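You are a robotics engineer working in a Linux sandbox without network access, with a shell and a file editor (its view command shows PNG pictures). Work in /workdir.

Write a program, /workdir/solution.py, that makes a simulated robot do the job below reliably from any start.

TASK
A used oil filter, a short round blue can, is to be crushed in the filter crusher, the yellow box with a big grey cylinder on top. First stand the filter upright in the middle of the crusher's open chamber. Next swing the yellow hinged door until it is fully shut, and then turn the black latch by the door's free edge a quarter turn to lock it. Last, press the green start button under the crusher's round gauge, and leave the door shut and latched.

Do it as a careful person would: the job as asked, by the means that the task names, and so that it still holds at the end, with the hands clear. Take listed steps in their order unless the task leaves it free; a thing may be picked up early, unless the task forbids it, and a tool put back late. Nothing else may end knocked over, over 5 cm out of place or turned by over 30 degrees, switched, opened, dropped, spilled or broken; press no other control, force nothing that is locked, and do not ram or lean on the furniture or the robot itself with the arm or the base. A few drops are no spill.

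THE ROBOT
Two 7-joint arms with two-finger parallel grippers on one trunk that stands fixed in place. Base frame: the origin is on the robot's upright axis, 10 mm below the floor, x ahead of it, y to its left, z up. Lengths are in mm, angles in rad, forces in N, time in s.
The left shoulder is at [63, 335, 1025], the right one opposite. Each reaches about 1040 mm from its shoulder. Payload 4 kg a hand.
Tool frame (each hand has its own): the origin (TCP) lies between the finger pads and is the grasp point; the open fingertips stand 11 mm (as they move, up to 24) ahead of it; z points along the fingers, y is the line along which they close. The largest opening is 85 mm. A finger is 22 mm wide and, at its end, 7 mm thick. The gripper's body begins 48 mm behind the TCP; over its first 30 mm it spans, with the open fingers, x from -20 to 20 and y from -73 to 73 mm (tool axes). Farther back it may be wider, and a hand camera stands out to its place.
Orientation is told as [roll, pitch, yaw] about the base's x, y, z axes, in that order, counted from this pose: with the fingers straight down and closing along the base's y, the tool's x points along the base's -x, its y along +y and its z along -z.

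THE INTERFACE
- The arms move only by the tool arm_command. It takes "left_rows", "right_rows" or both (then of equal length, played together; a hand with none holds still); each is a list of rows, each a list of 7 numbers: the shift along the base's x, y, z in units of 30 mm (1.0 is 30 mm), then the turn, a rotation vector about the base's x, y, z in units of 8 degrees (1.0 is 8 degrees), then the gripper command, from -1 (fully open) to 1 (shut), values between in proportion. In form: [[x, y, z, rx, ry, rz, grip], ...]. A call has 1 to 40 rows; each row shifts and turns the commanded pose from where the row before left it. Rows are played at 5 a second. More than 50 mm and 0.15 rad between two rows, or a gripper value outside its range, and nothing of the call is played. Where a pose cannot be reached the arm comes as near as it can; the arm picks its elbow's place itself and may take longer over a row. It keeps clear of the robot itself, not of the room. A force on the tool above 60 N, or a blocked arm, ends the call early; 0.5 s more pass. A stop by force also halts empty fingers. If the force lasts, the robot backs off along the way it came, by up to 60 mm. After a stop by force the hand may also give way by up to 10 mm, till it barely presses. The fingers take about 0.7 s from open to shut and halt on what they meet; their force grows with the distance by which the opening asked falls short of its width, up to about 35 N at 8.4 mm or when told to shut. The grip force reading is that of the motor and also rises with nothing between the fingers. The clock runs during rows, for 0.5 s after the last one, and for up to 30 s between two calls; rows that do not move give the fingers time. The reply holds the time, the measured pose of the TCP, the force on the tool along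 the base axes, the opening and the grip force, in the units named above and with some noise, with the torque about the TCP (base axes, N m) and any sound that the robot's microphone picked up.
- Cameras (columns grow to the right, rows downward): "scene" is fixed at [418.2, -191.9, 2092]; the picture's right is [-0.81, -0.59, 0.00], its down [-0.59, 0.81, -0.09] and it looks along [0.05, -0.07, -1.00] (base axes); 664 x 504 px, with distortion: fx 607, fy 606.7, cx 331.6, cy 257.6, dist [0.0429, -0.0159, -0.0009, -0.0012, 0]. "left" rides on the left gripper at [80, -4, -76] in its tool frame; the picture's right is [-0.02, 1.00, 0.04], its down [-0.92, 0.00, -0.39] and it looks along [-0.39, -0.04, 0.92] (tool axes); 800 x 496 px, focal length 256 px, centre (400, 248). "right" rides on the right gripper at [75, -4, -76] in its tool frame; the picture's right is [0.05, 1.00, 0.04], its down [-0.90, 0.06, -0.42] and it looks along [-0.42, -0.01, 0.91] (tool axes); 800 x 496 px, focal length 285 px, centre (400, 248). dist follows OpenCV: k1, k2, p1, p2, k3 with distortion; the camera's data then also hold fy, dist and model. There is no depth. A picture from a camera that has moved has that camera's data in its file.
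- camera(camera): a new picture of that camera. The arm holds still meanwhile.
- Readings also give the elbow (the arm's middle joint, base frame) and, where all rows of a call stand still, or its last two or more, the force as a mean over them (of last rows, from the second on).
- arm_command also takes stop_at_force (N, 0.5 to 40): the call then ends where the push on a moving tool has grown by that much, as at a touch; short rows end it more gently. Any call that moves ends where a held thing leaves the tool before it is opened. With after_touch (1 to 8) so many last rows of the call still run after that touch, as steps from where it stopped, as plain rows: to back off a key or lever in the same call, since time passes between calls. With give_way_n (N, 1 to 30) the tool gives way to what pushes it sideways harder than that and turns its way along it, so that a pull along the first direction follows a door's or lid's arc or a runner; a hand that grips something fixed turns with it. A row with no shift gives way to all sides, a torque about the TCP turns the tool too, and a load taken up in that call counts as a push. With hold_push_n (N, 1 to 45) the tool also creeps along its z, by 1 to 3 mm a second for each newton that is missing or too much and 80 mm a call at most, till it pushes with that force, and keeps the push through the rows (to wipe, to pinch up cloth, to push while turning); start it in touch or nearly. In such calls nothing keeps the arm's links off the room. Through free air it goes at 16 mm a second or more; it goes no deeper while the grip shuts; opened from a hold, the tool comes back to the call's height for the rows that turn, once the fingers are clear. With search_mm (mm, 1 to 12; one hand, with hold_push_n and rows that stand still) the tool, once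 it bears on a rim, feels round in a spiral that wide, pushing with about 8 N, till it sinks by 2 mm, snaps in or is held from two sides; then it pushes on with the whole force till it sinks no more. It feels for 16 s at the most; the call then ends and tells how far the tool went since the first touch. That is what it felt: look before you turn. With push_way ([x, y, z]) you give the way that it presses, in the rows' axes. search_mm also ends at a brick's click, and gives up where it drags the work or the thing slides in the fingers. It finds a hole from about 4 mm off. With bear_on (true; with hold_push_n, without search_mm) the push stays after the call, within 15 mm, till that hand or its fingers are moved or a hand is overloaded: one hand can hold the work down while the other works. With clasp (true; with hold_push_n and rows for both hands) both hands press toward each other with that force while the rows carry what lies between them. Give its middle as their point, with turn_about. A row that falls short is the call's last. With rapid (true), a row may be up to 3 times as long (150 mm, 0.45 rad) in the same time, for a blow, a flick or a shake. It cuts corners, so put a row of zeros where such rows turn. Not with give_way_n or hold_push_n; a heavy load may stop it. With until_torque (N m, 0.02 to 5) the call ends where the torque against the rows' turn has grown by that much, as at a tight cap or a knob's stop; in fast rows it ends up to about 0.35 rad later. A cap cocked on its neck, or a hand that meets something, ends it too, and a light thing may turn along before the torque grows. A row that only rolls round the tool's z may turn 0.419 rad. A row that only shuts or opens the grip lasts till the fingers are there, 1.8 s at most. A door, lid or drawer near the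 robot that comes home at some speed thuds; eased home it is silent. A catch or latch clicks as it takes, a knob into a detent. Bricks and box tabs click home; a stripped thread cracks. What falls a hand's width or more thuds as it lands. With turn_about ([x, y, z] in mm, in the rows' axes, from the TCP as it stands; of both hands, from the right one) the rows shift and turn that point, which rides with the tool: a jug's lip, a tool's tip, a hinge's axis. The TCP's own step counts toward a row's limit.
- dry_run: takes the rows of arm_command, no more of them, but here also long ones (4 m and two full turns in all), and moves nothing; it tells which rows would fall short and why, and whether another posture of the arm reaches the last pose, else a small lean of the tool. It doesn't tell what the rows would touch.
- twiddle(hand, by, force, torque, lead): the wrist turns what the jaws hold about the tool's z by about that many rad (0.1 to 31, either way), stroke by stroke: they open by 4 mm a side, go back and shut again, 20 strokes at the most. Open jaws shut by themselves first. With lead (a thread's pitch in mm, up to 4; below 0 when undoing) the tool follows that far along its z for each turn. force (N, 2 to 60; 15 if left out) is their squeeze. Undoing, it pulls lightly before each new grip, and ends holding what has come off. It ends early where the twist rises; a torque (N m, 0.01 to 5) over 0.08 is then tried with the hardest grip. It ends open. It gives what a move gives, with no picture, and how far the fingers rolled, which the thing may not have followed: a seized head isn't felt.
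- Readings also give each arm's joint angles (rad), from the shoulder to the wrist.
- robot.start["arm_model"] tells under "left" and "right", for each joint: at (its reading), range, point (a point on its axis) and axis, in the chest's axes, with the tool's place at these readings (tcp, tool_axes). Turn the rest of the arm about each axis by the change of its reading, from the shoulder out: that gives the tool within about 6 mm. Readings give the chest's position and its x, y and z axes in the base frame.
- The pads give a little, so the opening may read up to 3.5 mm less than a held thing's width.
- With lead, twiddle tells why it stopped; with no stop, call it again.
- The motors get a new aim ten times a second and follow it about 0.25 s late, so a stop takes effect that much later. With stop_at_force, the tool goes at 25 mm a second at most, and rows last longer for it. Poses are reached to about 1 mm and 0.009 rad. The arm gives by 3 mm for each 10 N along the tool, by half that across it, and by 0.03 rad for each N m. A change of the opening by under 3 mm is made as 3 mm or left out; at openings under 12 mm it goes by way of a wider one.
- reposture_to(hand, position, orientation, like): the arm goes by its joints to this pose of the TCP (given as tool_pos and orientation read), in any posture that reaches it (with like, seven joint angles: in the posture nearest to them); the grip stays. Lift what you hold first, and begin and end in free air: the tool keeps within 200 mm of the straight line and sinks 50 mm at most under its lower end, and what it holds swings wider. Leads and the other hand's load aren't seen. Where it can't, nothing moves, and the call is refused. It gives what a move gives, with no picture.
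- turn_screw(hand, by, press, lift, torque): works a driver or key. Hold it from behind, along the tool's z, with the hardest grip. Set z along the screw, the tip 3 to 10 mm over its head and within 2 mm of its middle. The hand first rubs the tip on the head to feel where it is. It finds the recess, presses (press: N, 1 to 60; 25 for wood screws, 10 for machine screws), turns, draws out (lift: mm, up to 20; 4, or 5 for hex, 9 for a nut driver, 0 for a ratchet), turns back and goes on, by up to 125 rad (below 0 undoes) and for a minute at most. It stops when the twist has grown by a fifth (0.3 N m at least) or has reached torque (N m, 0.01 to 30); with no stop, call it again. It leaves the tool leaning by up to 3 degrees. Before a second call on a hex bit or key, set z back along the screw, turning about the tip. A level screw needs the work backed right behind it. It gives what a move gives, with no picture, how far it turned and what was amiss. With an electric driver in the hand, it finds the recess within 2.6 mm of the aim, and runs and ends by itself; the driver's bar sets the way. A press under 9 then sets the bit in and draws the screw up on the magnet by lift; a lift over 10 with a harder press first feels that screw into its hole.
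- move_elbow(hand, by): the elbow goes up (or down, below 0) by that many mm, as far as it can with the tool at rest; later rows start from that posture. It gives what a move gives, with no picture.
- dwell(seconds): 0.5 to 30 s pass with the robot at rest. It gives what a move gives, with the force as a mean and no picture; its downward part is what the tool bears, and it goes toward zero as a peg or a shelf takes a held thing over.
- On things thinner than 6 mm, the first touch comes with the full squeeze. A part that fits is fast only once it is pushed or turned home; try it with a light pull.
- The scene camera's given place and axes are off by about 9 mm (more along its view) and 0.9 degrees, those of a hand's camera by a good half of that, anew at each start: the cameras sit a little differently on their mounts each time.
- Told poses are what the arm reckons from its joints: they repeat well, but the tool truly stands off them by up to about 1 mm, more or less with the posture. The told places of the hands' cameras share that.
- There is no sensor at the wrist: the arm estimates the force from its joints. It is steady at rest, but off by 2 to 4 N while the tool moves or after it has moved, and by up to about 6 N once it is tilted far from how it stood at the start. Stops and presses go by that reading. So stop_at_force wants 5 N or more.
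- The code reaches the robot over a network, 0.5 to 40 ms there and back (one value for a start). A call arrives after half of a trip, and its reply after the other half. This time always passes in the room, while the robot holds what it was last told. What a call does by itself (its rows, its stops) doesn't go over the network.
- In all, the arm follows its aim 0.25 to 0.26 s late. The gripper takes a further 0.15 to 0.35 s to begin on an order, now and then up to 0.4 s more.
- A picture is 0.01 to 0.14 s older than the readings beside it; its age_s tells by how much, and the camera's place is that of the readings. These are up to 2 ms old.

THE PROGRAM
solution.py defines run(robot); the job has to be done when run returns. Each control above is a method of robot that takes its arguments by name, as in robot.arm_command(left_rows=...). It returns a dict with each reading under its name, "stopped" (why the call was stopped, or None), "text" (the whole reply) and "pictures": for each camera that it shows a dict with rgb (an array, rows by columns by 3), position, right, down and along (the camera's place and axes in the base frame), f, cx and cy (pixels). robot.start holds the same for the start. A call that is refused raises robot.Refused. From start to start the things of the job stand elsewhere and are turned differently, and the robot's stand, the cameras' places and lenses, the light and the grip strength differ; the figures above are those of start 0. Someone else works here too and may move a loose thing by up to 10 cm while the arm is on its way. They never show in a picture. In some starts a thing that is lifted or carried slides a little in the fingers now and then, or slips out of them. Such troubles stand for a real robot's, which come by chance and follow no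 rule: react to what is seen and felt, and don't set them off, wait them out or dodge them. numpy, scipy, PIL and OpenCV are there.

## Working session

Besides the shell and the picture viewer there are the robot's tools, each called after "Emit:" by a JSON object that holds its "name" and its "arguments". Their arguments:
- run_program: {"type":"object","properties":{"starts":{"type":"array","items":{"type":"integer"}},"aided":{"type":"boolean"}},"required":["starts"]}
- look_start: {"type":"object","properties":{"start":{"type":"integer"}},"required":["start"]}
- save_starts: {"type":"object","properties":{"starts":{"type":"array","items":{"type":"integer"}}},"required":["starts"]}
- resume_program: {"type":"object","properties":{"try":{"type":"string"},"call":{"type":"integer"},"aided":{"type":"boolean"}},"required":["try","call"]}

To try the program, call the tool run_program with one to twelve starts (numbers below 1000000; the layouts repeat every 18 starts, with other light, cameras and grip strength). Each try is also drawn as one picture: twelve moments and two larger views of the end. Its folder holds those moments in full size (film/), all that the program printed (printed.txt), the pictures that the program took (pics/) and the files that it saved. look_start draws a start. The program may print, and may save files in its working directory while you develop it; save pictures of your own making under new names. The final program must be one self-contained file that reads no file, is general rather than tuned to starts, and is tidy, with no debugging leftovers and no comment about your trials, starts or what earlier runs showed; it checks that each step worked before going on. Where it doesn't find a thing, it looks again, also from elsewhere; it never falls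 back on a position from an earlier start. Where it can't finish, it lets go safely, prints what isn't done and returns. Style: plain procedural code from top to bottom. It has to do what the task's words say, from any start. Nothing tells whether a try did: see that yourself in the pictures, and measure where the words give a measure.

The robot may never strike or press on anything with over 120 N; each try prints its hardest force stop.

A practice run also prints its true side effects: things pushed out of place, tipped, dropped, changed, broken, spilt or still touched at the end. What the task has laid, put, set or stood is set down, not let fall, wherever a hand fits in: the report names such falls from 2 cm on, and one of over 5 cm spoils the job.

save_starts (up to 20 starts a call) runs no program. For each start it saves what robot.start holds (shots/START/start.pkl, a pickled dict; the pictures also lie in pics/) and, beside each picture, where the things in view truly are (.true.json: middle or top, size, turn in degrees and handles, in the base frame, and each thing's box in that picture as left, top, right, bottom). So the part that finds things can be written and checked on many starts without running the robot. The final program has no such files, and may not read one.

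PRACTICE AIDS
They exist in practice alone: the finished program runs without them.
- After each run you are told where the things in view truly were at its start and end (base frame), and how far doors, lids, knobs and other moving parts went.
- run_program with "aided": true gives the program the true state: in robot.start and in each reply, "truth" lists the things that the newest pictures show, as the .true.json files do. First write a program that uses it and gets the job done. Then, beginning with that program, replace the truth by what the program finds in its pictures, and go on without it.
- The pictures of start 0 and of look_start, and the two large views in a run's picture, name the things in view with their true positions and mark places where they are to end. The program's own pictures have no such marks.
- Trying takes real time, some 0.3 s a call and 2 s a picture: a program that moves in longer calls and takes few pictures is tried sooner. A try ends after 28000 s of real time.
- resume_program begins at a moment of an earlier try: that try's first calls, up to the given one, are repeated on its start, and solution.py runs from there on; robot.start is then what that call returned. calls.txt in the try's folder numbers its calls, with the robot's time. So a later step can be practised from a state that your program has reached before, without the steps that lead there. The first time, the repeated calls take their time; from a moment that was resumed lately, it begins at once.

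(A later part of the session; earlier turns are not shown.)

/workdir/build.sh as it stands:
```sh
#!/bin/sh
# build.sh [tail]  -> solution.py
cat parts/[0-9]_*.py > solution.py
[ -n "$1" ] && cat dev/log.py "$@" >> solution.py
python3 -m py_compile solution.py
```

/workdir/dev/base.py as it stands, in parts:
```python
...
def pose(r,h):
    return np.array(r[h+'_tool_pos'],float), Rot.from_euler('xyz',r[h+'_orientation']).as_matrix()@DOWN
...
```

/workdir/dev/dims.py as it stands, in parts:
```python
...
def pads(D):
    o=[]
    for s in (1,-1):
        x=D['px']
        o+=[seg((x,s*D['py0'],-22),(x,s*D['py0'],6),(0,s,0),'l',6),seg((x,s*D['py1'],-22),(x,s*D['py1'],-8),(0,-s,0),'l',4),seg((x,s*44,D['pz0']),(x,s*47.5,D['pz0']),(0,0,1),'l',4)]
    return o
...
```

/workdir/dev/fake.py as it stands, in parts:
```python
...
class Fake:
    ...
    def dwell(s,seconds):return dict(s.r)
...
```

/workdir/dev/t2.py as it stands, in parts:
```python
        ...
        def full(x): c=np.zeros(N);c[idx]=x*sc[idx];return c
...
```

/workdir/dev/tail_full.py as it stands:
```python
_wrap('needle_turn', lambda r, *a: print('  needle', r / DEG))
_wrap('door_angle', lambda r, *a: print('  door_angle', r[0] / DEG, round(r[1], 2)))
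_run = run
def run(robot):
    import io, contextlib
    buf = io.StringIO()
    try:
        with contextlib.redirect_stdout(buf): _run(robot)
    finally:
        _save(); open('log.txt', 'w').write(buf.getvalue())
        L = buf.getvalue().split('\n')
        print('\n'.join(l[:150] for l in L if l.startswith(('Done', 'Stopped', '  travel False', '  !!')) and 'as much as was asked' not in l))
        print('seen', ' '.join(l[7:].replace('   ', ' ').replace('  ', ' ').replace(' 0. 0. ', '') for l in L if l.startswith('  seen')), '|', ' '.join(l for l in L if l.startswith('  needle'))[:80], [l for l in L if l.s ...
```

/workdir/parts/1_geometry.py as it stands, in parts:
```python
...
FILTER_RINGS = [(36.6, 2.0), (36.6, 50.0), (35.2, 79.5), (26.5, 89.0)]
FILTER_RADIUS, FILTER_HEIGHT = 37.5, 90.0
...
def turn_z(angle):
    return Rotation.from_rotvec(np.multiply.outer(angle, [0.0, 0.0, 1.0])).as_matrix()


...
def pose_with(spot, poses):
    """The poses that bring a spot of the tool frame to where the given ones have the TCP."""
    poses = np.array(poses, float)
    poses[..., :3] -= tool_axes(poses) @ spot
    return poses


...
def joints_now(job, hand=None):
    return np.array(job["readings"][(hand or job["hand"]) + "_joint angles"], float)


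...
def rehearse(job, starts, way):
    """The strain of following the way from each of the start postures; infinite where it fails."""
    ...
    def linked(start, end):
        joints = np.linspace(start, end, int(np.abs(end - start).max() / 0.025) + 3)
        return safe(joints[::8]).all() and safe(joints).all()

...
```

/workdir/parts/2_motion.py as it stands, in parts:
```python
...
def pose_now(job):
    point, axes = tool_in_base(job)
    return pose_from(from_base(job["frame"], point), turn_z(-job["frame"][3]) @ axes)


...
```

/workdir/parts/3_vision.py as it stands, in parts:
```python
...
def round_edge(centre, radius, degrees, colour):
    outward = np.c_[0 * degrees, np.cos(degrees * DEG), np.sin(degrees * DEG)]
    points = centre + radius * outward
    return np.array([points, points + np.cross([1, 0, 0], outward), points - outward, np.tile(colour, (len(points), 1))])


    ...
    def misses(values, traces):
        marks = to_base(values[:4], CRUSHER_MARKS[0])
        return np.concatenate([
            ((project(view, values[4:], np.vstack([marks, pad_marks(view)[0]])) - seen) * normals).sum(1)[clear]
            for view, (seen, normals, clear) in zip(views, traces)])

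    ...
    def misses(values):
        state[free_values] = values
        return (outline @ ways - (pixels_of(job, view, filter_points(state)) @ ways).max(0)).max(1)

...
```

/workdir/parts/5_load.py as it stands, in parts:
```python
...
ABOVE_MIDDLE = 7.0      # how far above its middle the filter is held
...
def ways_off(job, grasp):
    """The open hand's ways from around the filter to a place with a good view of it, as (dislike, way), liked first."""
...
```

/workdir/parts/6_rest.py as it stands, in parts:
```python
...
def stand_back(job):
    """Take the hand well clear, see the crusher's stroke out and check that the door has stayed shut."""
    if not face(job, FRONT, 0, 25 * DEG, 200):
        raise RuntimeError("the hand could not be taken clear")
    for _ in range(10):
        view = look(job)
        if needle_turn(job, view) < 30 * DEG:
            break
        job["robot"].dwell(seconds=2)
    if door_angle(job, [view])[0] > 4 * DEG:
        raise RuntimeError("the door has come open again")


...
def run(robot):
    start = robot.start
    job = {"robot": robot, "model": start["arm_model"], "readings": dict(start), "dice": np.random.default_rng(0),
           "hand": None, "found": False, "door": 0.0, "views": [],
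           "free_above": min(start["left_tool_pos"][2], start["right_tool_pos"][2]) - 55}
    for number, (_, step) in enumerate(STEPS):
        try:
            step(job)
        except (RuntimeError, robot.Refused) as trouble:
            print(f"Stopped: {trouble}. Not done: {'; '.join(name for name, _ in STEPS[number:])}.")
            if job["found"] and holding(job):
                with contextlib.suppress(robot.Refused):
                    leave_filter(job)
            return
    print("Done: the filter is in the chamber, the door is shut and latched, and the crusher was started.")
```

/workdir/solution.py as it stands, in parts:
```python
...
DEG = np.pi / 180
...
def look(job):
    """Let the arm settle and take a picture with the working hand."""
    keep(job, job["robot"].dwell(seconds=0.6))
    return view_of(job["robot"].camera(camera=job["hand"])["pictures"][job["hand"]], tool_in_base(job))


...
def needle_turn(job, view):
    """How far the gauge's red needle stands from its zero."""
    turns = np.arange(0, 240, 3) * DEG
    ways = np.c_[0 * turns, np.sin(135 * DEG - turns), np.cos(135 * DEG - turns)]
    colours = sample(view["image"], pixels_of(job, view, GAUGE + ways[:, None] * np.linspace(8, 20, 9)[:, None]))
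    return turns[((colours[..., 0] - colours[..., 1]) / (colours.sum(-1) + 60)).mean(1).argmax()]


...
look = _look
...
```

Emit:
{"name": "run_program", "arguments": {"starts": [7,25], "aided": true}}

```text
start 7: the program ran to its end; ended at 244 s after 122 calls; force stops 0; side effects: none; picture: runs/017_start7/film.png
truly, at the start (base frame, mm): used oil filter middle [326.0, -541.0, 896.0], turned -124.0 degrees; filter crusher chamber top [496.0, -774.0, 901.0], turned -140.0 degrees; filter crusher door middle [416.0, -506.0, 994.0], turned to 95.6 degrees (shut 0.0, open 110.0); filter crusher door latch middle [298.0, -738.0, 1093.0], turned to 90.0 degrees (shut 0.0, open 90.0); filter crusher start button middle [295.0, -778.0, 941.0], slid to -0.0 (shut 0.0, open 5.0); filter dome middle [326.0, -541.0, 936.0], slid to 0.0 (shut 0.0, open 38.0); oil filter crusher gauge needle middle [289.0, -762.0, 1015.0], turned to -0.0 degrees (shut 0.0, open 270.0); crusher ram middle [496.0, -774.0, 1083.0], slid to 0.1 (shut 0.0, open 85.0)
truly, at the end (base frame, mm): used oil filter middle [495.0, -774.0, 926.0], turned 149.0 degrees; filter crusher door middle [406.0, -676.0, 994.0], turned to -0.0 degrees (shut 0.0, open 110.0); filter crusher door latch middle [302.0, -735.0, 1087.0], turned to -0.0 degrees (shut 0.0, open 90.0); filter crusher start button middle [295.0, -778.0, 941.0], slid to -0.0 (shut 0.0, open 5.0); oil filter crusher gauge needle middle [289.0, -762.0, 1015.0], turned to 0.0 degrees (shut 0.0, open 270.0); filter dome middle [495.0, -774.0, 928.0], slid to 38.0 (shut 0.0, open 38.0)
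truly, parts that move: filter crusher door turns from 0 (shut) to 110 (open) degrees: 95.6 at the start, 0 to 95.6 on the way, -0 at the end; filter crusher door latch turns from 0 (shut) to 90 (open) degrees: 90 at the start, -0 to 90 on the way, -0 at the end; filter crusher start button slides from 0 (shut) to 5 (open) mm: -0 at the start, -0 to 5 on the way, -0 at the end; filter dome slides from 0 (shut) to 38 (open) mm: 0 at the start, 0 to 38 on the way, 38 at the end; oil filter crusher gauge needle turns from 0 (shut) to 270 (open) degrees: -0 at the start, -0 to 165.7 on the way, 0 at the end; crusher ram slides from 0 (shut) to 85 (open) mm: 0.1 at the start, 0.1 to 66.8 on the way, 66.8 at the end
  !! MODE ('drop', -141)
  !! 190.0 ['heard: click']
Done: the filter is in the chamber, the door is shut and latched, and the crusher was started.
seen [-287.9 22.2 15.  0.  0. ] [-288.1 22.3 15.  0.  0. ] [-288. 21.8 15.  0.  0. ] [-167.6 5.6 15.  0.  0. ] [-167.7 5. 15.  0.  0. ] [-167.7 5.2 15.  0.  0. ] [-172.8 8.5 15.  0.  0. ] [-172.7 8.4 15.  0.  0. ] [-172.4 8.5 15.  0.  0. ] [-4.1 0.3 45.] |   needle 168.0   needle 0.0 ['  door_angle -0.5 0.55']

start 25: the program ran to its end; ended at 209 s after 100 calls; force stops 0; side effects: none; picture: runs/017_start25/film.png
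truly, at the start (base frame, mm): used oil filter middle [326.0, -541.0, 896.0], turned -124.0 degrees; filter crusher chamber top [495.0, -774.0, 901.0], turned -140.0 degrees; filter crusher door middle [416.0, -507.0, 994.0], turned to 95.6 degrees (shut 0.0, open 110.0); filter crusher door latch middle [298.0, -738.0, 1093.0], turned to 90.0 degrees (shut 0.0, open 90.0); filter crusher start button middle [295.0, -778.0, 941.0], slid to -0.0 (shut 0.0, open 5.0); filter dome middle [326.0, -541.0, 936.0], slid to 0.0 (shut 0.0, open 38.0)
truly, at the end (base frame, mm): used oil filter middle [495.0, -777.0, 926.0], turned 151.0 degrees; filter crusher door middle [406.0, -676.0, 994.0], turned to -0.0 degrees (shut 0.0, open 110.0); filter crusher door latch middle [302.0, -735.0, 1087.0], turned to -0.0 degrees (shut 0.0, open 90.0); filter crusher start button middle [295.0, -778.0, 941.0], slid to -0.0 (shut 0.0, open 5.0); oil filter crusher gauge needle middle [289.0, -762.0, 1015.0], turned to 0.0 degrees (shut 0.0, open 270.0); filter dome middle [495.0, -777.0, 928.0], slid to 38.0 (shut 0.0, open 38.0)
truly, parts that move: filter crusher door turns from 0 (shut) to 110 (open) degrees: 95.6 at the start, 0 to 95.6 on the way, -0 at the end; filter crusher door latch turns from 0 (shut) to 90 (open) degrees: 90 at the start, -0 to 90 on the way, -0 at the end; filter crusher start button slides from 0 (shut) to 5 (open) mm: -0 at the start, -0 to 3 on the way, -0 at the end; filter dome slides from 0 (shut) to 38 (open) mm: 0 at the start, 0 to 38 on the way, 38 at the end; oil filter crusher gauge needle turns from 0 (shut) to 270 (open) degrees: -0 at the start, -0 to 168 on the way, 0 at the end; crusher ram slides from 0 (shut) to 85 (open) mm: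 0.1 at the start, 0.1 to 79.6 on the way, 19 at the end
  !! MODE ('drop', -141)
  !! 157.3 ['heard: click']
Done: the filter is in the chamber, the door is shut and latched, and the crusher was started.
seen [-287.3 22.2 15.  0.  0. ] [-289.2 23.4 15.  0.  0. ] [-288.8 23.2 15.  0.  0. ] [-167.  8.3 15.  0.  0. ] [-167.3 7.7 15.  0.  0. ] [-166.9 8.2 15.  0.  0. ] [-2.2 0. 45.] |   needle 162.0   needle 0.0 ['  door_angle 0.25 0.56']
```

```bash
cd /workdir && python3 - <<'E'
def sub(p,pairs):
    s=open(p).read()
    for a,b in pairs:
        assert a in s,(p,a)
        s=s.replace(a,b)
    open(p,'w').write(s)
sub('parts/6_rest.py',[("""    for _ in range(10):
        view = look(job)
        if needle_turn(job, view) < 30 * DEG:
            break
        job["robot"].dwell(seconds=2)
""","""    for _ in range(6):
        job["robot"].dwell(seconds=5)
        view = look(job)
        if needle_turn(job, view) < 30 * DEG:
            break
"""),("except (RuntimeError, robot.Refused) as trouble:","except Exception as trouble:")])
E
./build.sh; awk 'length>120{print FILENAME":"FNR": "$0}' parts/*.py; python3 -m pyflakes solution.py 2>&1 | head; python3 - <<'E'
import re,ast
s=open('/workdir/solution.py').read()
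for n in ast.parse(s).body:
    names=[n.name] if isinstance(n,ast.FunctionDef) else [x.id for t in getattr(n,'targets',[]) for x in ast.walk(t) if isinstance(x,ast.Name)]
    for k in names:
        if len(re.findall(r'\b'+k+r'\b',s))<2:print('unused',k)
E
```

```text
parts/1_geometry.py:221:     """How clear the arm is of the room and the robot; with its balls, also the hand of the room and the filter's height."""
parts/1_geometry.py:303:                 shorter.append(next((index for index in onward if linked(route[shorter[-1]], route[index])), shorter[-1] + 1))
parts/2_motion.py:87:     """Of options (dislike, way, tag), liked ones first, go to the start of one the arm can follow and return its tag."""
parts/2_motion.py:146:         way = pose_with((above_axis, 0, distance + farther), [[*target, heading + aside * DEG, tilt + steeper * DEG, 0]])
parts/3_vision.py:18:     return np.array([points, points + np.cross([1, 0, 0], outward), points - outward, np.tile(colour, (len(points), 1))])
parts/3_vision.py:232:     points = np.vstack([np.c_[radius * np.cos(around), radius * np.sin(around), np.full(count, height - FILTER_HEIGHT / 2)]
parts/3_vision.py:243:     """Blue patches, grown to where the hue changes, as (centre, mask, those points of the outline that the hand doesn't cut)."""
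parts/3_vision.py:276:         miss = misses(least_squares(misses, state[free_values], x_scale=units, loss="cauchy", f_scale=width, max_nfev=25).x)
parts/5_load.py:115:     rim = pose[:3] + turn_z(pose[3] + np.linspace(-0.5, 0.5, 9)) @ [radius, 0, height - FILTER_HEIGHT / 2 - ABOVE_MIDDLE]
parts/5_load.py:139:     options = [(dislike + rehearse(job, joints_now(job)[None], way)[0], way) for dislike, way in ways_off(job, pose_now(job))]
parts/6_rest.py:62:     """Turn the latch; it is locked once the hand has made its quarter turn with the wing still flat between the pads."""
python3.13: No module named pyflakes
unused run
```

```bash
cd /workdir && cat > dev/sub.py <<'E'
def sub(p,pairs):
    p='/workdir/parts/'+p;s=open(p).read()
    for a,b in pairs:
        assert a in s,(p,a)
        s=s.replace(a,b)
    open(p,'w').write(s)
E
python3 - <<'E'
from dev.sub import sub
sub('1_geometry.py',[("How clear the arm is of the room and the robot; with its balls, also the hand of the room and the filter's height.","How clear the arm is of the room and the robot; given its balls, also how clear the hand is of the room."),
("""                shorter.append(next((index for index in onward if linked(route[shorter[-1]], route[index])), shorter[-1] + 1))
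""","""                short_cuts = (index for index in onward if linked(route[shorter[-1]], route[index]))
                shorter.append(next(short_cuts, shorter[-1] + 1))
""")])
sub('2_motion.py',[("Of options (dislike, way, tag), liked ones first, go to the start of one the arm can follow and return its tag.","Of options (dislike, way, tag), liked ones first, go to the start of one the arm can follow; gives its tag."),
("""        way = pose_with((above_axis, 0, distance + farther), [[*target, heading + aside * DEG, tilt + steeper * DEG, 0]])
""","""        pointing = [*target, heading + aside * DEG, tilt + steeper * DEG, 0]
        way = pose_with((above_axis, 0, distance + farther), [pointing])
""")])
sub('3_vision.py',[("""    points = centre + radius * outward
    return np.array([points, points + np.cross([1, 0, 0], outward), points - outward,""","""    points, along = centre + radius * outward, np.cross([1, 0, 0], outward)
    return np.array([points, points + along, points - outward,"""),
("""    points = np.vstack([np.c_[radius * np.cos(around), radius * np.sin(around), np.full(count, height - FILTER_HEIGHT / 2)]
                        for radius, height in FILTER_RINGS])
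""","""    points = np.vstack([np.c_[radius * np.cos(around), radius * np.sin(around), np.full(count, height)]
                        for radius, height in FILTER_RINGS]) - [0, 0, FILTER_HEIGHT / 2]
"""),
("Blue patches, grown to where the hue changes, as (centre, mask, those points of the outline that the hand doesn't cut).","Blue patches, grown to where the hue changes, as (centre, mask, the outline where the hand doesn't cut it)."),
("""        miss = misses(least_squares(misses, state[free_values], x_scale=units, loss="cauchy", f_scale=width, max_nfev=25).x)
""","""        fit = least_squares(misses, state[free_values], x_scale=units, loss="cauchy", f_scale=width, max_nfev=25)
        miss = misses(fit.x)
""")])
sub('5_load.py',[("""    rim = pose[:3] + turn_z(pose[3] + np.linspace(-0.5, 0.5, 9)) @ [radius, 0, height - FILTER_HEIGHT / 2 - ABOVE_MIDDLE]
""","""    above_grasp = height - FILTER_HEIGHT / 2 - ABOVE_MIDDLE
    rim = pose[:3] + turn_z(pose[3] + np.linspace(-0.5, 0.5, 9)) @ [radius, 0, above_grasp]
"""),
("""    options = [(dislike + rehearse(job, joints_now(job)[None], way)[0], way) for dislike, way in ways_off(job, pose_now(job))]
""","""    options = [(dislike + rehearse(job, joints_now(job)[None], way)[0], way)
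               for dislike, way in ways_off(job, pose_now(job))]
""")])
sub('6_rest.py',[("Turn the latch; it is locked once the hand has made its quarter turn with the wing still flat between the pads.","Turn the latch; it is locked once the hand has made a quarter turn with the wing still flat between the pads.")])
E
awk 'length>120{print FILENAME":"FNR": "$0}' parts/*.py; ./build.sh dev/tail_full.py
```

```text
(no output)
```

Emit:
{"name": "run_program", "arguments": {"starts": [100,101,102,103,104,105,106,107,108,109,110,111]}}

```text
start 100: the program ran to its end; ended at 180 s after 84 calls; force stops 0; side effects: none; picture: runs/018_start100/film.png
truly, at the start (base frame, mm): used oil filter middle [645.0, -119.0, 900.0], turned -61.0 degrees; filter crusher chamber top [924.0, -33.0, 905.0], turned -85.0 degrees; filter crusher door middle [659.0, 54.0, 997.0], turned to 94.4 degrees (shut 0.0, open 110.0); filter crusher door latch middle [780.0, -174.0, 1096.0], turned to 90.0 degrees (shut 0.0, open 90.0); filter crusher start button middle [811.0, -199.0, 945.0], slid to -0.0 (shut 0.0, open 5.0); filter dome middle [645.0, -119.0, 939.0], slid to 0.0 (shut 0.0, open 38.0)
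truly, at the end (base frame, mm): used oil filter middle [924.0, -34.0, 930.0], turned -61.0 degrees; filter crusher chamber top [924.0, -33.0, 905.0], turned -85.0 degrees; filter crusher door middle [791.0, -49.0, 997.0], turned to -0.0 degrees (shut 0.0, open 110.0); filter crusher door latch middle [780.0, -168.0, 1091.0], turned to 3.2 degrees (shut 0.0, open 90.0); filter crusher start button middle [811.0, -199.0, 945.0], slid to -0.0 (shut 0.0, open 5.0); oil filter crusher gauge needle middle [794.0, -194.0, 1019.0], turned to 0.0 degrees (shut 0.0, open 270.0); filter dome middle [924.0, -34.0, 931.0], slid to 38.0 (shut 0.0, open 38.0)
truly, parts that move: filter crusher door turns from 0 (shut) to 110 (open) degrees: 94.4 at the start, -0 to 94.4 on the way, -0 at the end; filter crusher door latch turns from 0 (shut) to 90 (open) degrees: 90 at the start, 3.2 to 90 on the way, 3.2 at the end; filter crusher start button slides from 0 (shut) to 5 (open) mm: -0 at the start, -0 to 4 on the way, -0 at the end; filter dome slides from 0 (shut) to 38 (open) mm: 0 at the start, 0 to 38 on the way, 38 at the end; oil filter crusher gauge needle turns from 0 (shut) to 270 (open) degrees: -0 at the start, -0 to 168 on the way, 0 at the end; crusher ram slides from 0 (shut) to 85 (open) mm: 0.1 at the start, 0.1 to 79.6 on the way, 0.1 at the end
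Done: the filter is in the chamber, the door is shut and latched, and the crusher was started.
seen [-284.9 -61. 15.  0.  0. ] [-285.4 -60.3 15.  0.  0. ] [-285.9 -60.3 15.  0.  0. ] [-1.3 -0.7 45.] |   needle 168.0   needle 0.0 ['  door_angle -0.75 0.58']

start 101: the program ran to its end; ended at 179 s after 82 calls; force stops 0; side effects: none; picture: runs/018_start101/film.png
truly, at the start (base frame, mm): used oil filter middle [561.0, -274.0, 895.0], turned -29.0 degrees; filter crusher chamber top [855.0, -116.0, 900.0], turned -92.0 degrees; filter crusher door middle [604.0, 8.0, 993.0], turned to 95.9 degrees (shut 0.0, open 110.0); filter crusher door latch middle [694.0, -237.0, 1091.0], turned to 90.0 degrees (shut 0.0, open 90.0); filter crusher start button middle [722.0, -266.0, 940.0], slid to -0.0 (shut 0.0, open 5.0); filter dome middle [561.0, -274.0, 934.0], slid to 0.0 (shut 0.0, open 38.0); oil filter crusher gauge needle middle [706.0, -259.0, 1014.0], turned to -0.0 degrees (shut 0.0, open 270.0)
truly, at the end (base frame, mm): used oil filter middle [856.0, -117.0, 925.0], turned 0.0 degrees; filter crusher chamber top [855.0, -116.0, 900.0], turned -92.0 degrees; filter crusher door middle [722.0, -115.0, 993.0], turned to -0.0 degrees (shut 0.0, open 110.0); filter crusher door latch middle [695.0, -231.0, 1086.0], turned to -0.0 degrees (shut 0.0, open 90.0); filter crusher start button middle [722.0, -266.0, 940.0], slid to -0.0 (shut 0.0, open 5.0); oil filter crusher gauge needle middle [706.0, -259.0, 1014.0], turned to 0.0 degrees (shut 0.0, open 270.0); crusher ram middle [855.0, -116.0, 1081.0], slid to 0.1 (shut 0.0, open 85.0); filter dome middle [856.0, -117.0, 926.0], slid to 38.0 (shut 0.0, open 38.0)
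truly, parts that move: filter crusher door turns from 0 (shut) to 110 (open) degrees: 95.9 at the start, 0 to 95.9 on the way, -0 at the end; filter crusher door latch turns from 0 (shut) to 90 (open) degrees: 90 at the start, -0 to 90 on the way, -0 at the end; filter crusher start button slides from 0 (shut) to 5 (open) mm: -0 at the start, -0 to 5 on the way, -0 at the end; filter dome slides from 0 (shut) to 38 (open) mm: 0 at the start, 0 to 38 on the way, 38 at the end; oil filter crusher gauge needle turns from 0 (shut) to 270 (open) degrees: -0 at the start, -0 to 168 on the way, 0 at the end; crusher ram slides from 0 (shut) to 85 (open) mm: 0.1 at the start, 0.1 to 79.6 on the way, 0.1 at the end
  !! 123.0 ['heard: click']
Done: the filter is in the chamber, the door is shut and latched, and the crusher was started.
seen [-287.6 -168.8 15.  0.  0. ] [-287.5 -169.7 15.  0.  0. ] [-287.8 -169.4 15.  0.  0. ] [ 0.4 -1.1 45.] |   needle 171.0   needle 0.0 ['  door_angle -0.5 0.53']

start 102: the program ran to its end; ended at 170 s after 76 calls; force stops 0; side effects: none; picture: runs/018_start102/film.png
truly, at the start (base frame, mm): used oil filter middle [686.0, -309.0, 905.0], turned 7.0 degrees; filter crusher chamber top [899.0, -59.0, 910.0], turned -88.0 degrees; filter crusher door middle [640.0, 39.0, 1002.0], turned to 92.2 degrees (shut 0.0, open 110.0); filter crusher door latch middle [748.0, -191.0, 1101.0], turned to 90.0 degrees (shut 0.0, open 90.0); filter crusher start button middle [778.0, -218.0, 950.0], slid to -0.0 (shut 0.0, open 5.0); filter dome middle [686.0, -309.0, 944.0], slid to 0.0 (shut 0.0, open 38.0)
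truly, at the end (base frame, mm): used oil filter middle [898.0, -58.0, 935.0], turned -12.0 degrees; filter crusher chamber top [899.0, -59.0, 910.0], turned -88.0 degrees; filter crusher door middle [766.0, -68.0, 1002.0], turned to -0.0 degrees (shut 0.0, open 110.0); filter crusher door latch middle [748.0, -186.0, 1096.0], turned to 0.0 degrees (shut 0.0, open 90.0); filter crusher start button middle [778.0, -218.0, 950.0], slid to -0.0 (shut 0.0, open 5.0); oil filter crusher gauge needle middle [761.0, -213.0, 1024.0], turned to 0.0 degrees (shut 0.0, open 270.0); crusher ram middle [899.0, -59.0, 1091.0], slid to 0.1 (shut 0.0, open 85.0); filter dome middle [898.0, -58.0, 936.0], slid to 38.0 (shut 0.0, open 38.0)
truly, parts that move: filter crusher door turns from 0 (shut) to 110 (open) degrees: 92.2 at the start, -0 to 92.2 on the way, -0 at the end; filter crusher door latch turns from 0 (shut) to 90 (open) degrees: 90 at the start, -0 to 90 on the way, 0 at the end; filter crusher start button slides from 0 (shut) to 5 (open) mm: -0 at the start, -0 to 4.3 on the way, -0 at the end; filter dome slides from 0 (shut) to 38 (open) mm: 0 at the start, 0 to 38 on the way, 38 at the end; oil filter crusher gauge needle turns from 0 (shut) to 270 (open) degrees: -0 at the start, -0 to 168 on the way, 0 at the end; crusher ram slides from 0 (shut) to 85 (open) mm: 0.1 at the start, 0.1 to 79.6 on the way, 0.1 at the end
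Done: the filter is in the chamber, the door is shut and latched, and the crusher was started.
seen [-221.4 -243.9 15.  0.  0. ] [-222.5 -242.5 15.  0.  0. ] [-222.9 -243. 15.  0.  0. ] [-1.8 0.7 45.] |   needle 168.0   needle 0.0 ['  door_angle -0.25 0.45']

start 103: the program ran to its end; ended at 184 s after 84 calls; force stops 0; side effects: none; picture: runs/018_start103/film.png
truly, at the start (base frame, mm): used oil filter middle [461.0, -413.0, 901.0], turned -152.0 degrees; filter crusher chamber top [821.0, -211.0, 906.0], turned -96.0 degrees; filter crusher door middle [582.0, -58.0, 998.0], turned to 103.0 degrees (shut 0.0, open 110.0); filter crusher door latch middle [654.0, -321.0, 1097.0], turned to 90.0 degrees (shut 0.0, open 90.0); filter crusher start button middle [679.0, -352.0, 946.0], slid to -0.0 (shut 0.0, open 5.0); filter dome middle [461.0, -413.0, 940.0], slid to 0.0 (shut 0.0, open 38.0); oil filter crusher gauge needle middle [664.0, -345.0, 1020.0], turned to -0.0 degrees (shut 0.0, open 270.0)
truly, at the end (base frame, mm): used oil filter middle [820.0, -209.0, 931.0], turned -92.0 degrees; filter crusher chamber top [821.0, -211.0, 906.0], turned -96.0 degrees; filter crusher door middle [688.0, -201.0, 998.0], turned to -0.0 degrees (shut 0.0, open 110.0); filter crusher door latch middle [654.0, -316.0, 1092.0], turned to -0.0 degrees (shut 0.0, open 90.0); filter crusher start button middle [679.0, -352.0, 946.0], slid to -0.0 (shut 0.0, open 5.0); oil filter crusher gauge needle middle [664.0, -345.0, 1020.0], turned to 0.0 degrees (shut 0.0, open 270.0); crusher ram middle [821.0, -211.0, 1087.0], slid to 0.1 (shut 0.0, open 85.0); filter dome middle [820.0, -209.0, 932.0], slid to 38.0 (shut 0.0, open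 38.0)
truly, parts that move: filter crusher door turns from 0 (shut) to 110 (open) degrees: 103 at the start, -0 to 103 on the way, -0 at the end; filter crusher door latch turns from 0 (shut) to 90 (open) degrees: 90 at the start, -0 to 90 on the way, -0 at the end; filter crusher start button slides from 0 (shut) to 5 (open) mm: -0 at the start, -0 to 5 on the way, -0 at the end; filter dome slides from 0 (shut) to 38 (open) mm: 0 at the start, 0 to 38 on the way, 38 at the end; oil filter crusher gauge needle turns from 0 (shut) to 270 (open) degrees: -0 at the start, -0 to 168 on the way, 0 at the end; crusher ram slides from 0 (shut) to 85 (open) mm: 0.1 at the start, 0.1 to 79.6 on the way, 0.1 at the end
Done: the filter is in the chamber, the door is shut and latched, and the crusher was started.
seen [-337.8 -238.9 15.  0.  0. ] [-337.8 -238.8 15.  0.  0. ] [-337.7 -238.8 15.  0.  0. ] [-1.9 2.3 45.] |   needle 171.0   needle 0.0 ['  door_angle -0.5 0.46']

start 104: the program ran to its end; ended at 169 s after 81 calls; force stops 0; side effects: none; picture: runs/018_start104/film.png
truly, at the start (base frame, mm): used oil filter middle [692.0, -59.0, 911.0], turned 175.0 degrees; filter crusher chamber top [885.0, -56.0, 916.0], turned -85.0 degrees; filter crusher door middle [622.0, 55.0, 1008.0], turned to 105.2 degrees (shut 0.0, open 110.0); filter crusher door latch middle [740.0, -196.0, 1107.0], turned to 90.0 degrees (shut 0.0, open 90.0); filter crusher start button middle [771.0, -221.0, 956.0], slid to -0.0 (shut 0.0, open 5.0)
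truly, at the end (base frame, mm): used oil filter middle [884.0, -58.0, 941.0], turned 165.0 degrees; filter crusher chamber top [885.0, -56.0, 916.0], turned -85.0 degrees; filter crusher door middle [753.0, -71.0, 1008.0], turned to -0.0 degrees (shut 0.0, open 110.0); filter crusher door latch middle [740.0, -190.0, 1102.0], turned to -0.0 degrees (shut 0.0, open 90.0); filter crusher start button middle [771.0, -221.0, 956.0], slid to -0.0 (shut 0.0, open 5.0); oil filter crusher gauge needle middle [754.0, -217.0, 1030.0], turned to 0.0 degrees (shut 0.0, open 270.0); filter dome middle [884.0, -58.0, 942.0], slid to 38.0 (shut 0.0, open 38.0); screenwash jug middle [485.0, 636.0, 956.0], turned -175.0 degrees
truly, parts that move: filter crusher door turns from 0 (shut) to 110 (open) degrees: 105.2 at the start, -0 to 105.2 on the way, -0 at the end; filter crusher door latch turns from 0 (shut) to 90 (open) degrees: 90 at the start, -0 to 90 on the way, -0 at the end; filter crusher start button slides from 0 (shut) to 5 (open) mm: -0 at the start, -0 to 5 on the way, -0 at the end; filter dome slides from 0 (shut) to 38 (open) mm: 0 at the start, 0 to 38 on the way, 38 at the end; oil filter crusher gauge needle turns from 0 (shut) to 270 (open) degrees: -0 at the start, -0 to 168 on the way, 0 at the end; crusher ram slides from 0 (shut) to 85 (open) mm: 0.1 at the start, 0.1 to 79.6 on the way, 0.1 at the end
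Done: the filter is in the chamber, the door is shut and latched, and the crusher was started.
seen [-193.7 13. 15.  0.  0. ] [-193.1 13.7 15.  0.  0. ] [-193.7 13.5 15.  0.  0. ] [-1.2 -0.9 45.] |   needle 168.0   needle 0.0 ['  door_angle -0.25 0.57']

start 105: the program ran to its end; ended at 174 s after 80 calls; force stops 0; side effects: none; picture: runs/018_start105/film.png
truly, at the start (base frame, mm): used oil filter middle [540.0, -358.0, 897.0], turned 152.0 degrees; filter crusher chamber top [845.0, -165.0, 902.0], turned -94.0 degrees; filter crusher door middle [598.0, -43.0, 994.0], turned to 91.8 degrees (shut 0.0, open 110.0); filter crusher door latch middle [682.0, -282.0, 1093.0], turned to 90.0 degrees (shut 0.0, open 90.0); filter crusher start button middle [709.0, -311.0, 942.0], slid to -0.0 (shut 0.0, open 5.0); filter dome middle [540.0, -358.0, 936.0], slid to 0.0 (shut 0.0, open 38.0); oil filter crusher gauge needle middle [693.0, -304.0, 1016.0], turned to -0.0 degrees (shut 0.0, open 270.0); crusher ram middle [845.0, -165.0, 1083.0], slid to 0.1 (shut 0.0, open 85.0)
truly, at the end (base frame, mm): used oil filter middle [847.0, -166.0, 927.0], turned -168.0 degrees; filter crusher chamber top [845.0, -165.0, 902.0], turned -94.0 degrees; filter crusher door middle [713.0, -160.0, 994.0], turned to -0.0 degrees (shut 0.0, open 110.0); filter crusher door latch middle [682.0, -276.0, 1088.0], turned to -0.0 degrees (shut 0.0, open 90.0); filter crusher start button middle [709.0, -311.0, 942.0], slid to -0.0 (shut 0.0, open 5.0); oil filter crusher gauge needle middle [693.0, -304.0, 1016.0], turned to 0.0 degrees (shut 0.0, open 270.0); crusher ram middle [845.0, -165.0, 1083.0], slid to 0.1 (shut 0.0, open 85.0);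 filter dome middle [847.0, -166.0, 928.0], slid to 38.0 (shut 0.0, open 38.0)
truly, parts that move: filter crusher door turns from 0 (shut) to 110 (open) degrees: 91.8 at the start, -0 to 91.8 on the way, -0 at the end; filter crusher door latch turns from 0 (shut) to 90 (open) degrees: 90 at the start, -0 to 90 on the way, -0 at the end; filter crusher start button slides from 0 (shut) to 5 (open) mm: -0 at the start, -0 to 2.4 on the way, -0 at the end; filter dome slides from 0 (shut) to 38 (open) mm: 0 at the start, 0 to 38 on the way, 38 at the end; oil filter crusher gauge needle turns from 0 (shut) to 270 (open) degrees: -0 at the start, -0 to 168 on the way, 0 at the end; crusher ram slides from 0 (shut) to 85 (open) mm: 0.1 at the start, 0.1 to 79.6 on the way, 0.1 at the end
Done: the filter is in the chamber, the door is shut and latched, and the crusher was started.
seen [-294.2 -211.7 15.  0.  0. ] [-293.4 -212.2 15.  0.  0. ] [-293.9 -212.7 15.  0.  0. ] [ 0.9 -0.2 45.] |   needle 171.0   needle 0.0 ['  door_angle -0.5 0.53']

start 106: the program ran to its end; ended at 180 s after 88 calls; force stops 0; side effects: none; picture: runs/018_start106/film.png
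truly, at the start (base frame, mm): used oil filter middle [692.0, -107.0, 913.0], turned -123.0 degrees; filter crusher chamber top [879.0, -29.0, 918.0], turned -85.0 degrees; filter crusher door middle [616.0, 84.0, 1011.0], turned to 106.1 degrees (shut 0.0, open 110.0); filter crusher door latch middle [734.0, -168.0, 1109.0], turned to 90.0 degrees (shut 0.0, open 90.0); filter crusher start button middle [765.0, -194.0, 958.0], slid to -0.0 (shut 0.0, open 5.0); filter dome middle [692.0, -107.0, 952.0], slid to 0.0 (shut 0.0, open 38.0)
truly, at the end (base frame, mm): used oil filter middle [879.0, -29.0, 943.0], turned -123.0 degrees; filter crusher chamber top [879.0, -29.0, 918.0], turned -85.0 degrees; filter crusher door middle [747.0, -44.0, 1011.0], turned to -0.0 degrees (shut 0.0, open 110.0); filter crusher door latch middle [734.0, -163.0, 1104.0], turned to -0.0 degrees (shut 0.0, open 90.0); filter crusher start button middle [765.0, -194.0, 958.0], slid to -0.0 (shut 0.0, open 5.0); oil filter crusher gauge needle middle [748.0, -189.0, 1032.0], turned to 0.0 degrees (shut 0.0, open 270.0); crusher ram middle [879.0, -29.0, 1099.0], slid to 0.1 (shut 0.0, open 85.0); filter dome middle [879.0, -29.0, 944.0], slid to 38.0 (shut 0.0, open 38.0)
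truly, parts that move: filter crusher door turns from 0 (shut) to 110 (open) degrees: 106.1 at the start, 0 to 106.1 on the way, -0 at the end; filter crusher door latch turns from 0 (shut) to 90 (open) degrees: 90 at the start, -0 to 90 on the way, -0 at the end; filter crusher start button slides from 0 (shut) to 5 (open) mm: -0 at the start, -0 to 5 on the way, -0 at the end; filter dome slides from 0 (shut) to 38 (open) mm: 0 at the start, 0 to 38 on the way, 38 at the end; oil filter crusher gauge needle turns from 0 (shut) to 270 (open) degrees: -0 at the start, -0 to 168 on the way, 0 at the end; crusher ram slides from 0 (shut) to 85 (open) mm: 0.1 at the start, 0.1 to 79.6 on the way, 0.1 at the end; battery charger power switch turns from 0 (shut) to 90 (open) degrees: -0 at the start, -0 to -0 on the way, -0 at the end; battery charger start button slides from 0 (shut) to 5 (open) mm: -0 at the start, -0 to -0 on the way, -0 at the end
  !! 117.0 ['heard: click']
Done: the filter is in the chamber, the door is shut and latched, and the crusher was started.
seen [-193.1 -62.2 15.  0.  0. ] [-193.4 -62.4 15.  0.  0. ] [-193.6 -62.4 15.  0.  0. ] [-0.5 0. 45.] |   needle 171.0   needle 0.0 ['  door_angle -0.75 0.53']

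start 107: the program ran to its end; ended at 192 s after 91 calls; force stops 0; side effects: none; picture: runs/018_start107/film.png
truly, at the start (base frame, mm): used oil filter middle [585.0, -265.0, 909.0], turned -20.0 degrees; filter crusher chamber top [874.0, -171.0, 914.0], turned -97.0 degrees; filter crusher door middle [636.0, -16.0, 1006.0], turned to 102.4 degrees (shut 0.0, open 110.0); filter crusher door latch middle [705.0, -279.0, 1105.0], turned to 90.0 degrees (shut 0.0, open 90.0); filter crusher start button middle [730.0, -310.0, 954.0], slid to -0.0 (shut 0.0, open 5.0); filter dome middle [585.0, -265.0, 948.0], slid to 0.0 (shut 0.0, open 38.0); oil filter crusher gauge needle middle [714.0, -302.0, 1028.0], turned to -0.0 degrees (shut 0.0, open 270.0)
truly, at the end (base frame, mm): used oil filter middle [873.0, -172.0, 939.0], turned 0.0 degrees; filter crusher chamber top [874.0, -171.0, 914.0], turned -97.0 degrees; filter crusher door middle [741.0, -159.0, 1006.0], turned to -0.0 degrees (shut 0.0, open 110.0); filter crusher door latch middle [705.0, -274.0, 1100.0], turned to -0.0 degrees (shut 0.0, open 90.0); filter crusher start button middle [730.0, -310.0, 954.0], slid to -0.0 (shut 0.0, open 5.0); oil filter crusher gauge needle middle [714.0, -302.0, 1028.0], turned to 0.0 degrees (shut 0.0, open 270.0); crusher ram middle [874.0, -171.0, 1095.0], slid to 0.1 (shut 0.0, open 85.0); filter dome middle [873.0, -172.0, 940.0], slid to 38.0 (shut 0.0, open 38.0)
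truly, parts that move: filter crusher door turns from 0 (shut) to 110 (open) degrees: 102.4 at the start, 0 to 102.4 on the way, -0 at the end; filter crusher door latch turns from 0 (shut) to 90 (open) degrees: 90 at the start, -0 to 90 on the way, -0 at the end; filter crusher start button slides from 0 (shut) to 5 (open) mm: -0 at the start, -0 to 4.2 on the way, -0 at the end; filter dome slides from 0 (shut) to 38 (open) mm: 0 at the start, 0 to 38 on the way, 38 at the end; oil filter crusher gauge needle turns from 0 (shut) to 270 (open) degrees: -0 at the start, -0 to 168 on the way, 0 at the end; crusher ram slides from 0 (shut) to 85 (open) mm: 0.1 at the start, 0.1 to 79.6 on the way, 0.1 at the end
  !! 127.5 ['heard: click']
Done: the filter is in the chamber, the door is shut and latched, and the crusher was started.
seen [-275.7 -126.7 15.  0.  0. ] [-275.9 -127. 15.  0.  0. ] [-276.2 -127.1 15.  0.  0. ] [-1.9 -1.1 45.] |   needle 168.0   needle 0.0 ['  door_angle -0.5 0.47']

start 108: the program ran to its end; ended at 202 s after 97 calls; force stops 0; side effects: none; picture: runs/018_start108/film.png
truly, at the start (base frame, mm): used oil filter middle [729.0, -311.0, 915.0], turned 131.0 degrees; filter crusher chamber top [891.0, -10.0, 920.0], turned -86.0 degrees; filter crusher door middle [629.0, 104.0, 1012.0], turned to 105.6 degrees (shut 0.0, open 110.0); filter crusher door latch middle [746.0, -148.0, 1111.0], turned to 90.0 degrees (shut 0.0, open 90.0); filter crusher start button middle [776.0, -174.0, 960.0], slid to -0.0 (shut 0.0, open 5.0)
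truly, at the end (base frame, mm): used oil filter middle [893.0, -10.0, 945.0], turned 132.0 degrees; filter crusher chamber top [891.0, -10.0, 920.0], turned -86.0 degrees; filter crusher door middle [759.0, -24.0, 1012.0], turned to -0.0 degrees (shut 0.0, open 110.0); filter crusher door latch middle [745.0, -143.0, 1106.0], turned to -0.0 degrees (shut 0.0, open 90.0); filter crusher start button middle [776.0, -174.0, 960.0], slid to -0.0 (shut 0.0, open 5.0); oil filter crusher gauge needle middle [759.0, -169.0, 1034.0], turned to 0.0 degrees (shut 0.0, open 270.0); filter dome middle [893.0, -10.0, 946.0], slid to 38.0 (shut 0.0, open 38.0); coolant jug middle [491.0, 765.0, 960.0], turned -176.0 degrees
truly, parts that move: filter crusher door turns from 0 (shut) to 110 (open) degrees: 105.6 at the start, -0 to 105.6 on the way, -0 at the end; filter crusher door latch turns from 0 (shut) to 90 (open) degrees: 90 at the start, -0 to 90 on the way, -0 at the end; filter crusher start button slides from 0 (shut) to 5 (open) mm: -0 at the start, -0 to 4.7 on the way, -0 at the end; filter dome slides from 0 (shut) to 38 (open) mm: 0 at the start, 0 to 38 on the way, 38 at the end; oil filter crusher gauge needle turns from 0 (shut) to 270 (open) degrees: -0 at the start, -0 to 168 on the way, 0 at the end; crusher ram slides from 0 (shut) to 85 (open) mm: 0.1 at the start, 0.1 to 79.6 on the way, 0.1 at the end
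Done: the filter is in the chamber, the door is shut and latched, and the crusher was started.
seen [-183.9 -288.7 15.  0.  0. ] [-183.2 -288.7 15.  0.  0. ] [-183.6 -288.1 15.  0.  0. ] [-177.9 0.1 15.  0.  0. ] [-177.7 0.2 15.  0.  0. ] [-177.7 0.5 15.  0.  0. ] [ 1. 0.4 45.] |   needle 168.0   needle 0.0 ['  door_angle 0.0 0.6']

start 109: the program ran to its end; ended at 180 s after 86 calls; force stops 0; side effects: none; picture: runs/018_start109/film.png
truly, at the start (base frame, mm): used oil filter middle [577.0, -226.0, 897.0], turned -66.0 degrees; filter crusher chamber top [890.0, -115.0, 902.0], turned -91.0 degrees; filter crusher door middle [638.0, 16.0, 994.0], turned to 102.4 degrees (shut 0.0, open 110.0); filter crusher door latch middle [732.0, -239.0, 1093.0], turned to 90.0 degrees (shut 0.0, open 90.0); filter crusher start button middle [760.0, -267.0, 942.0], slid to -0.0 (shut 0.0, open 5.0); filter dome middle [577.0, -226.0, 936.0], slid to 0.0 (shut 0.0, open 38.0)
truly, at the end (base frame, mm): used oil filter middle [891.0, -117.0, 927.0], turned -46.0 degrees; filter crusher chamber top [890.0, -115.0, 902.0], turned -91.0 degrees; filter crusher door middle [757.0, -116.0, 994.0], turned to -0.0 degrees (shut 0.0, open 110.0); filter crusher door latch middle [733.0, -234.0, 1088.0], turned to -0.0 degrees (shut 0.0, open 90.0); filter crusher start button middle [760.0, -267.0, 942.0], slid to -0.0 (shut 0.0, open 5.0); oil filter crusher gauge needle middle [744.0, -261.0, 1016.0], turned to 0.0 degrees (shut 0.0, open 270.0); crusher ram middle [890.0, -115.0, 1083.0], slid to 0.1 (shut 0.0, open 85.0); filter dome middle [891.0, -117.0, 928.0], slid to 38.0 (shut 0.0, open 38.0)
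truly, parts that move: filter crusher door turns from 0 (shut) to 110 (open) degrees: 102.4 at the start, -0 to 102.4 on the way, -0 at the end; filter crusher door latch turns from 0 (shut) to 90 (open) degrees: 90 at the start, -0 to 90 on the way, -0 at the end; filter crusher start button slides from 0 (shut) to 5 (open) mm: -0 at the start, -0 to 3.5 on the way, -0 at the end; filter dome slides from 0 (shut) to 38 (open) mm: 0 at the start, 0 to 38 on the way, 38 at the end; oil filter crusher gauge needle turns from 0 (shut) to 270 (open) degrees: -0 at the start, -0 to 168 on the way, 0 at the end; crusher ram slides from 0 (shut) to 85 (open) mm: 0.1 at the start, 0.1 to 79.6 on the way, 0.1 at the end
Done: the filter is in the chamber, the door is shut and latched, and the crusher was started.
seen [-311.4 -116.7 15.  0.  0. ] [-311.4 -116.5 15.  0.  0. ] [-311.8 -116.4 15.  0.  0. ] [-0.1 -0.5 45.] |   needle 168.0   needle 0.0 ['  door_angle -0.5 0.56']

start 110: the program ran to its end; ended at 186 s after 86 calls; force stops 0; side effects: none; picture: runs/018_start110/film.png
truly, at the start (base frame, mm): used oil filter middle [546.0, -187.0, 912.0], turned -113.0 degrees; filter crusher chamber top [880.0, -48.0, 917.0], turned -86.0 degrees; filter crusher door middle [618.0, 70.0, 1009.0], turned to 108.2 degrees (shut 0.0, open 110.0); filter crusher door latch middle [735.0, -187.0, 1108.0], turned to 90.0 degrees (shut 0.0, open 90.0); filter crusher start button middle [766.0, -213.0, 957.0], slid to -0.0 (shut 0.0, open 5.0); filter dome middle [546.0, -187.0, 951.0], slid to 0.0 (shut 0.0, open 38.0); screenwash jug middle [501.0, 404.0, 957.0], turned -173.0 degrees
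truly, at the end (base frame, mm): used oil filter middle [880.0, -47.0, 942.0], turned -83.0 degrees; filter crusher chamber top [880.0, -48.0, 917.0], turned -86.0 degrees; filter crusher door middle [748.0, -63.0, 1009.0], turned to -0.0 degrees (shut 0.0, open 110.0); filter crusher door latch middle [735.0, -182.0, 1103.0], turned to -0.0 degrees (shut 0.0, open 90.0); filter crusher start button middle [766.0, -213.0, 957.0], slid to -0.0 (shut 0.0, open 5.0); oil filter crusher gauge needle middle [749.0, -208.0, 1031.0], turned to 0.0 degrees (shut 0.0, open 270.0); filter dome middle [880.0, -47.0, 943.0], slid to 38.0 (shut 0.0, open 38.0); coolant jug middle [477.0, 709.0, 957.0], turned -176.0 degrees
truly, parts that move: filter crusher door turns from 0 (shut) to 110 (open) degrees: 108.2 at the start, -0 to 108.2 on the way, -0 at the end; filter crusher door latch turns from 0 (shut) to 90 (open) degrees: 90 at the start, -0 to 90 on the way, -0 at the end; filter crusher start button slides from 0 (shut) to 5 (open) mm: -0 at the start, -0 to 3.4 on the way, -0 at the end; filter dome slides from 0 (shut) to 38 (open) mm: 0 at the start, 0 to 38 on the way, 38 at the end; oil filter crusher gauge needle turns from 0 (shut) to 270 (open) degrees: -0 at the start, -0 to 168 on the way, 0 at the end; crusher ram slides from 0 (shut) to 85 (open) mm: 0.1 at the start, 0.1 to 79.6 on the way, 0.1 at the end
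Done: the filter is in the chamber, the door is shut and latched, and the crusher was started.
seen [-343.9 -111.9 15.  0.  0. ] [-344.2 -111.8 15.  0.  0. ] [-344. -111.8 15.  0.  0. ] [-0.6 1.4 45.] |   needle 168.0   needle 0.0 ['  door_angle -0.5 0.58']

start 111: the program ran to its end; ended at 168 s after 79 calls; force stops 0; side effects: none; picture: runs/018_start111/film.png
truly, at the start (base frame, mm): used oil filter middle [461.0, -95.0, 903.0], turned 78.0 degrees; filter crusher chamber top [840.0, -128.0, 908.0], turned -92.0 degrees; filter crusher door middle [590.0, -1.0, 1000.0], turned to 97.1 degrees (shut 0.0, open 110.0); filter crusher door latch middle [680.0, -249.0, 1099.0], turned to 90.0 degrees (shut 0.0, open 90.0); filter crusher start button middle [707.0, -278.0, 948.0], slid to -0.0 (shut 0.0, open 5.0); filter dome middle [461.0, -95.0, 942.0], slid to 0.0 (shut 0.0, open 38.0); oil filter crusher gauge needle middle [691.0, -271.0, 1022.0], turned to -0.0 degrees (shut 0.0, open 270.0)
truly, at the end (base frame, mm): used oil filter middle [843.0, -128.0, 933.0], turned 88.0 degrees; filter crusher chamber top [840.0, -128.0, 908.0], turned -92.0 degrees; filter crusher door middle [707.0, -127.0, 1000.0], turned to -0.0 degrees (shut 0.0, open 110.0); filter crusher door latch middle [680.0, -243.0, 1094.0], turned to -0.0 degrees (shut 0.0, open 90.0); filter crusher start button middle [707.0, -278.0, 948.0], slid to -0.0 (shut 0.0, open 5.0); oil filter crusher gauge needle middle [691.0, -271.0, 1022.0], turned to 0.0 degrees (shut 0.0, open 270.0); crusher ram middle [840.0, -128.0, 1089.0], slid to 0.1 (shut 0.0, open 85.0); filter dome middle [843.0, -128.0, 934.0], slid to 38.0 (shut 0.0, open 38.0)
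truly, parts that move: filter crusher door turns from 0 (shut) to 110 (open) degrees: 97.1 at the start, -0 to 97.1 on the way, -0 at the end; filter crusher door latch turns from 0 (shut) to 90 (open) degrees: 90 at the start, -0 to 90 on the way, -0 at the end; filter crusher start button slides from 0 (shut) to 5 (open) mm: -0 at the start, -0 to 4.8 on the way, -0 at the end; filter dome slides from 0 (shut) to 38 (open) mm: 0 at the start, 0 to 38 on the way, 38 at the end; oil filter crusher gauge needle turns from 0 (shut) to 270 (open) degrees: -0 at the start, -0 to 168 on the way, 0 at the end; crusher ram slides from 0 (shut) to 85 (open) mm: 0.1 at the start, 0.1 to 79.6 on the way, 0.1 at the end
Done: the filter is in the chamber, the door is shut and latched, and the crusher was started.
seen [-381.5 17.6 15.  0.  0. ] [-382.2 17.9 15.  0.  0. ] [-382.7 17.5 15.  0.  0. ] [ 1. 1.6 45.] |   needle 171.0   needle 0.0 ['  door_angle -0.5 0.55']
```

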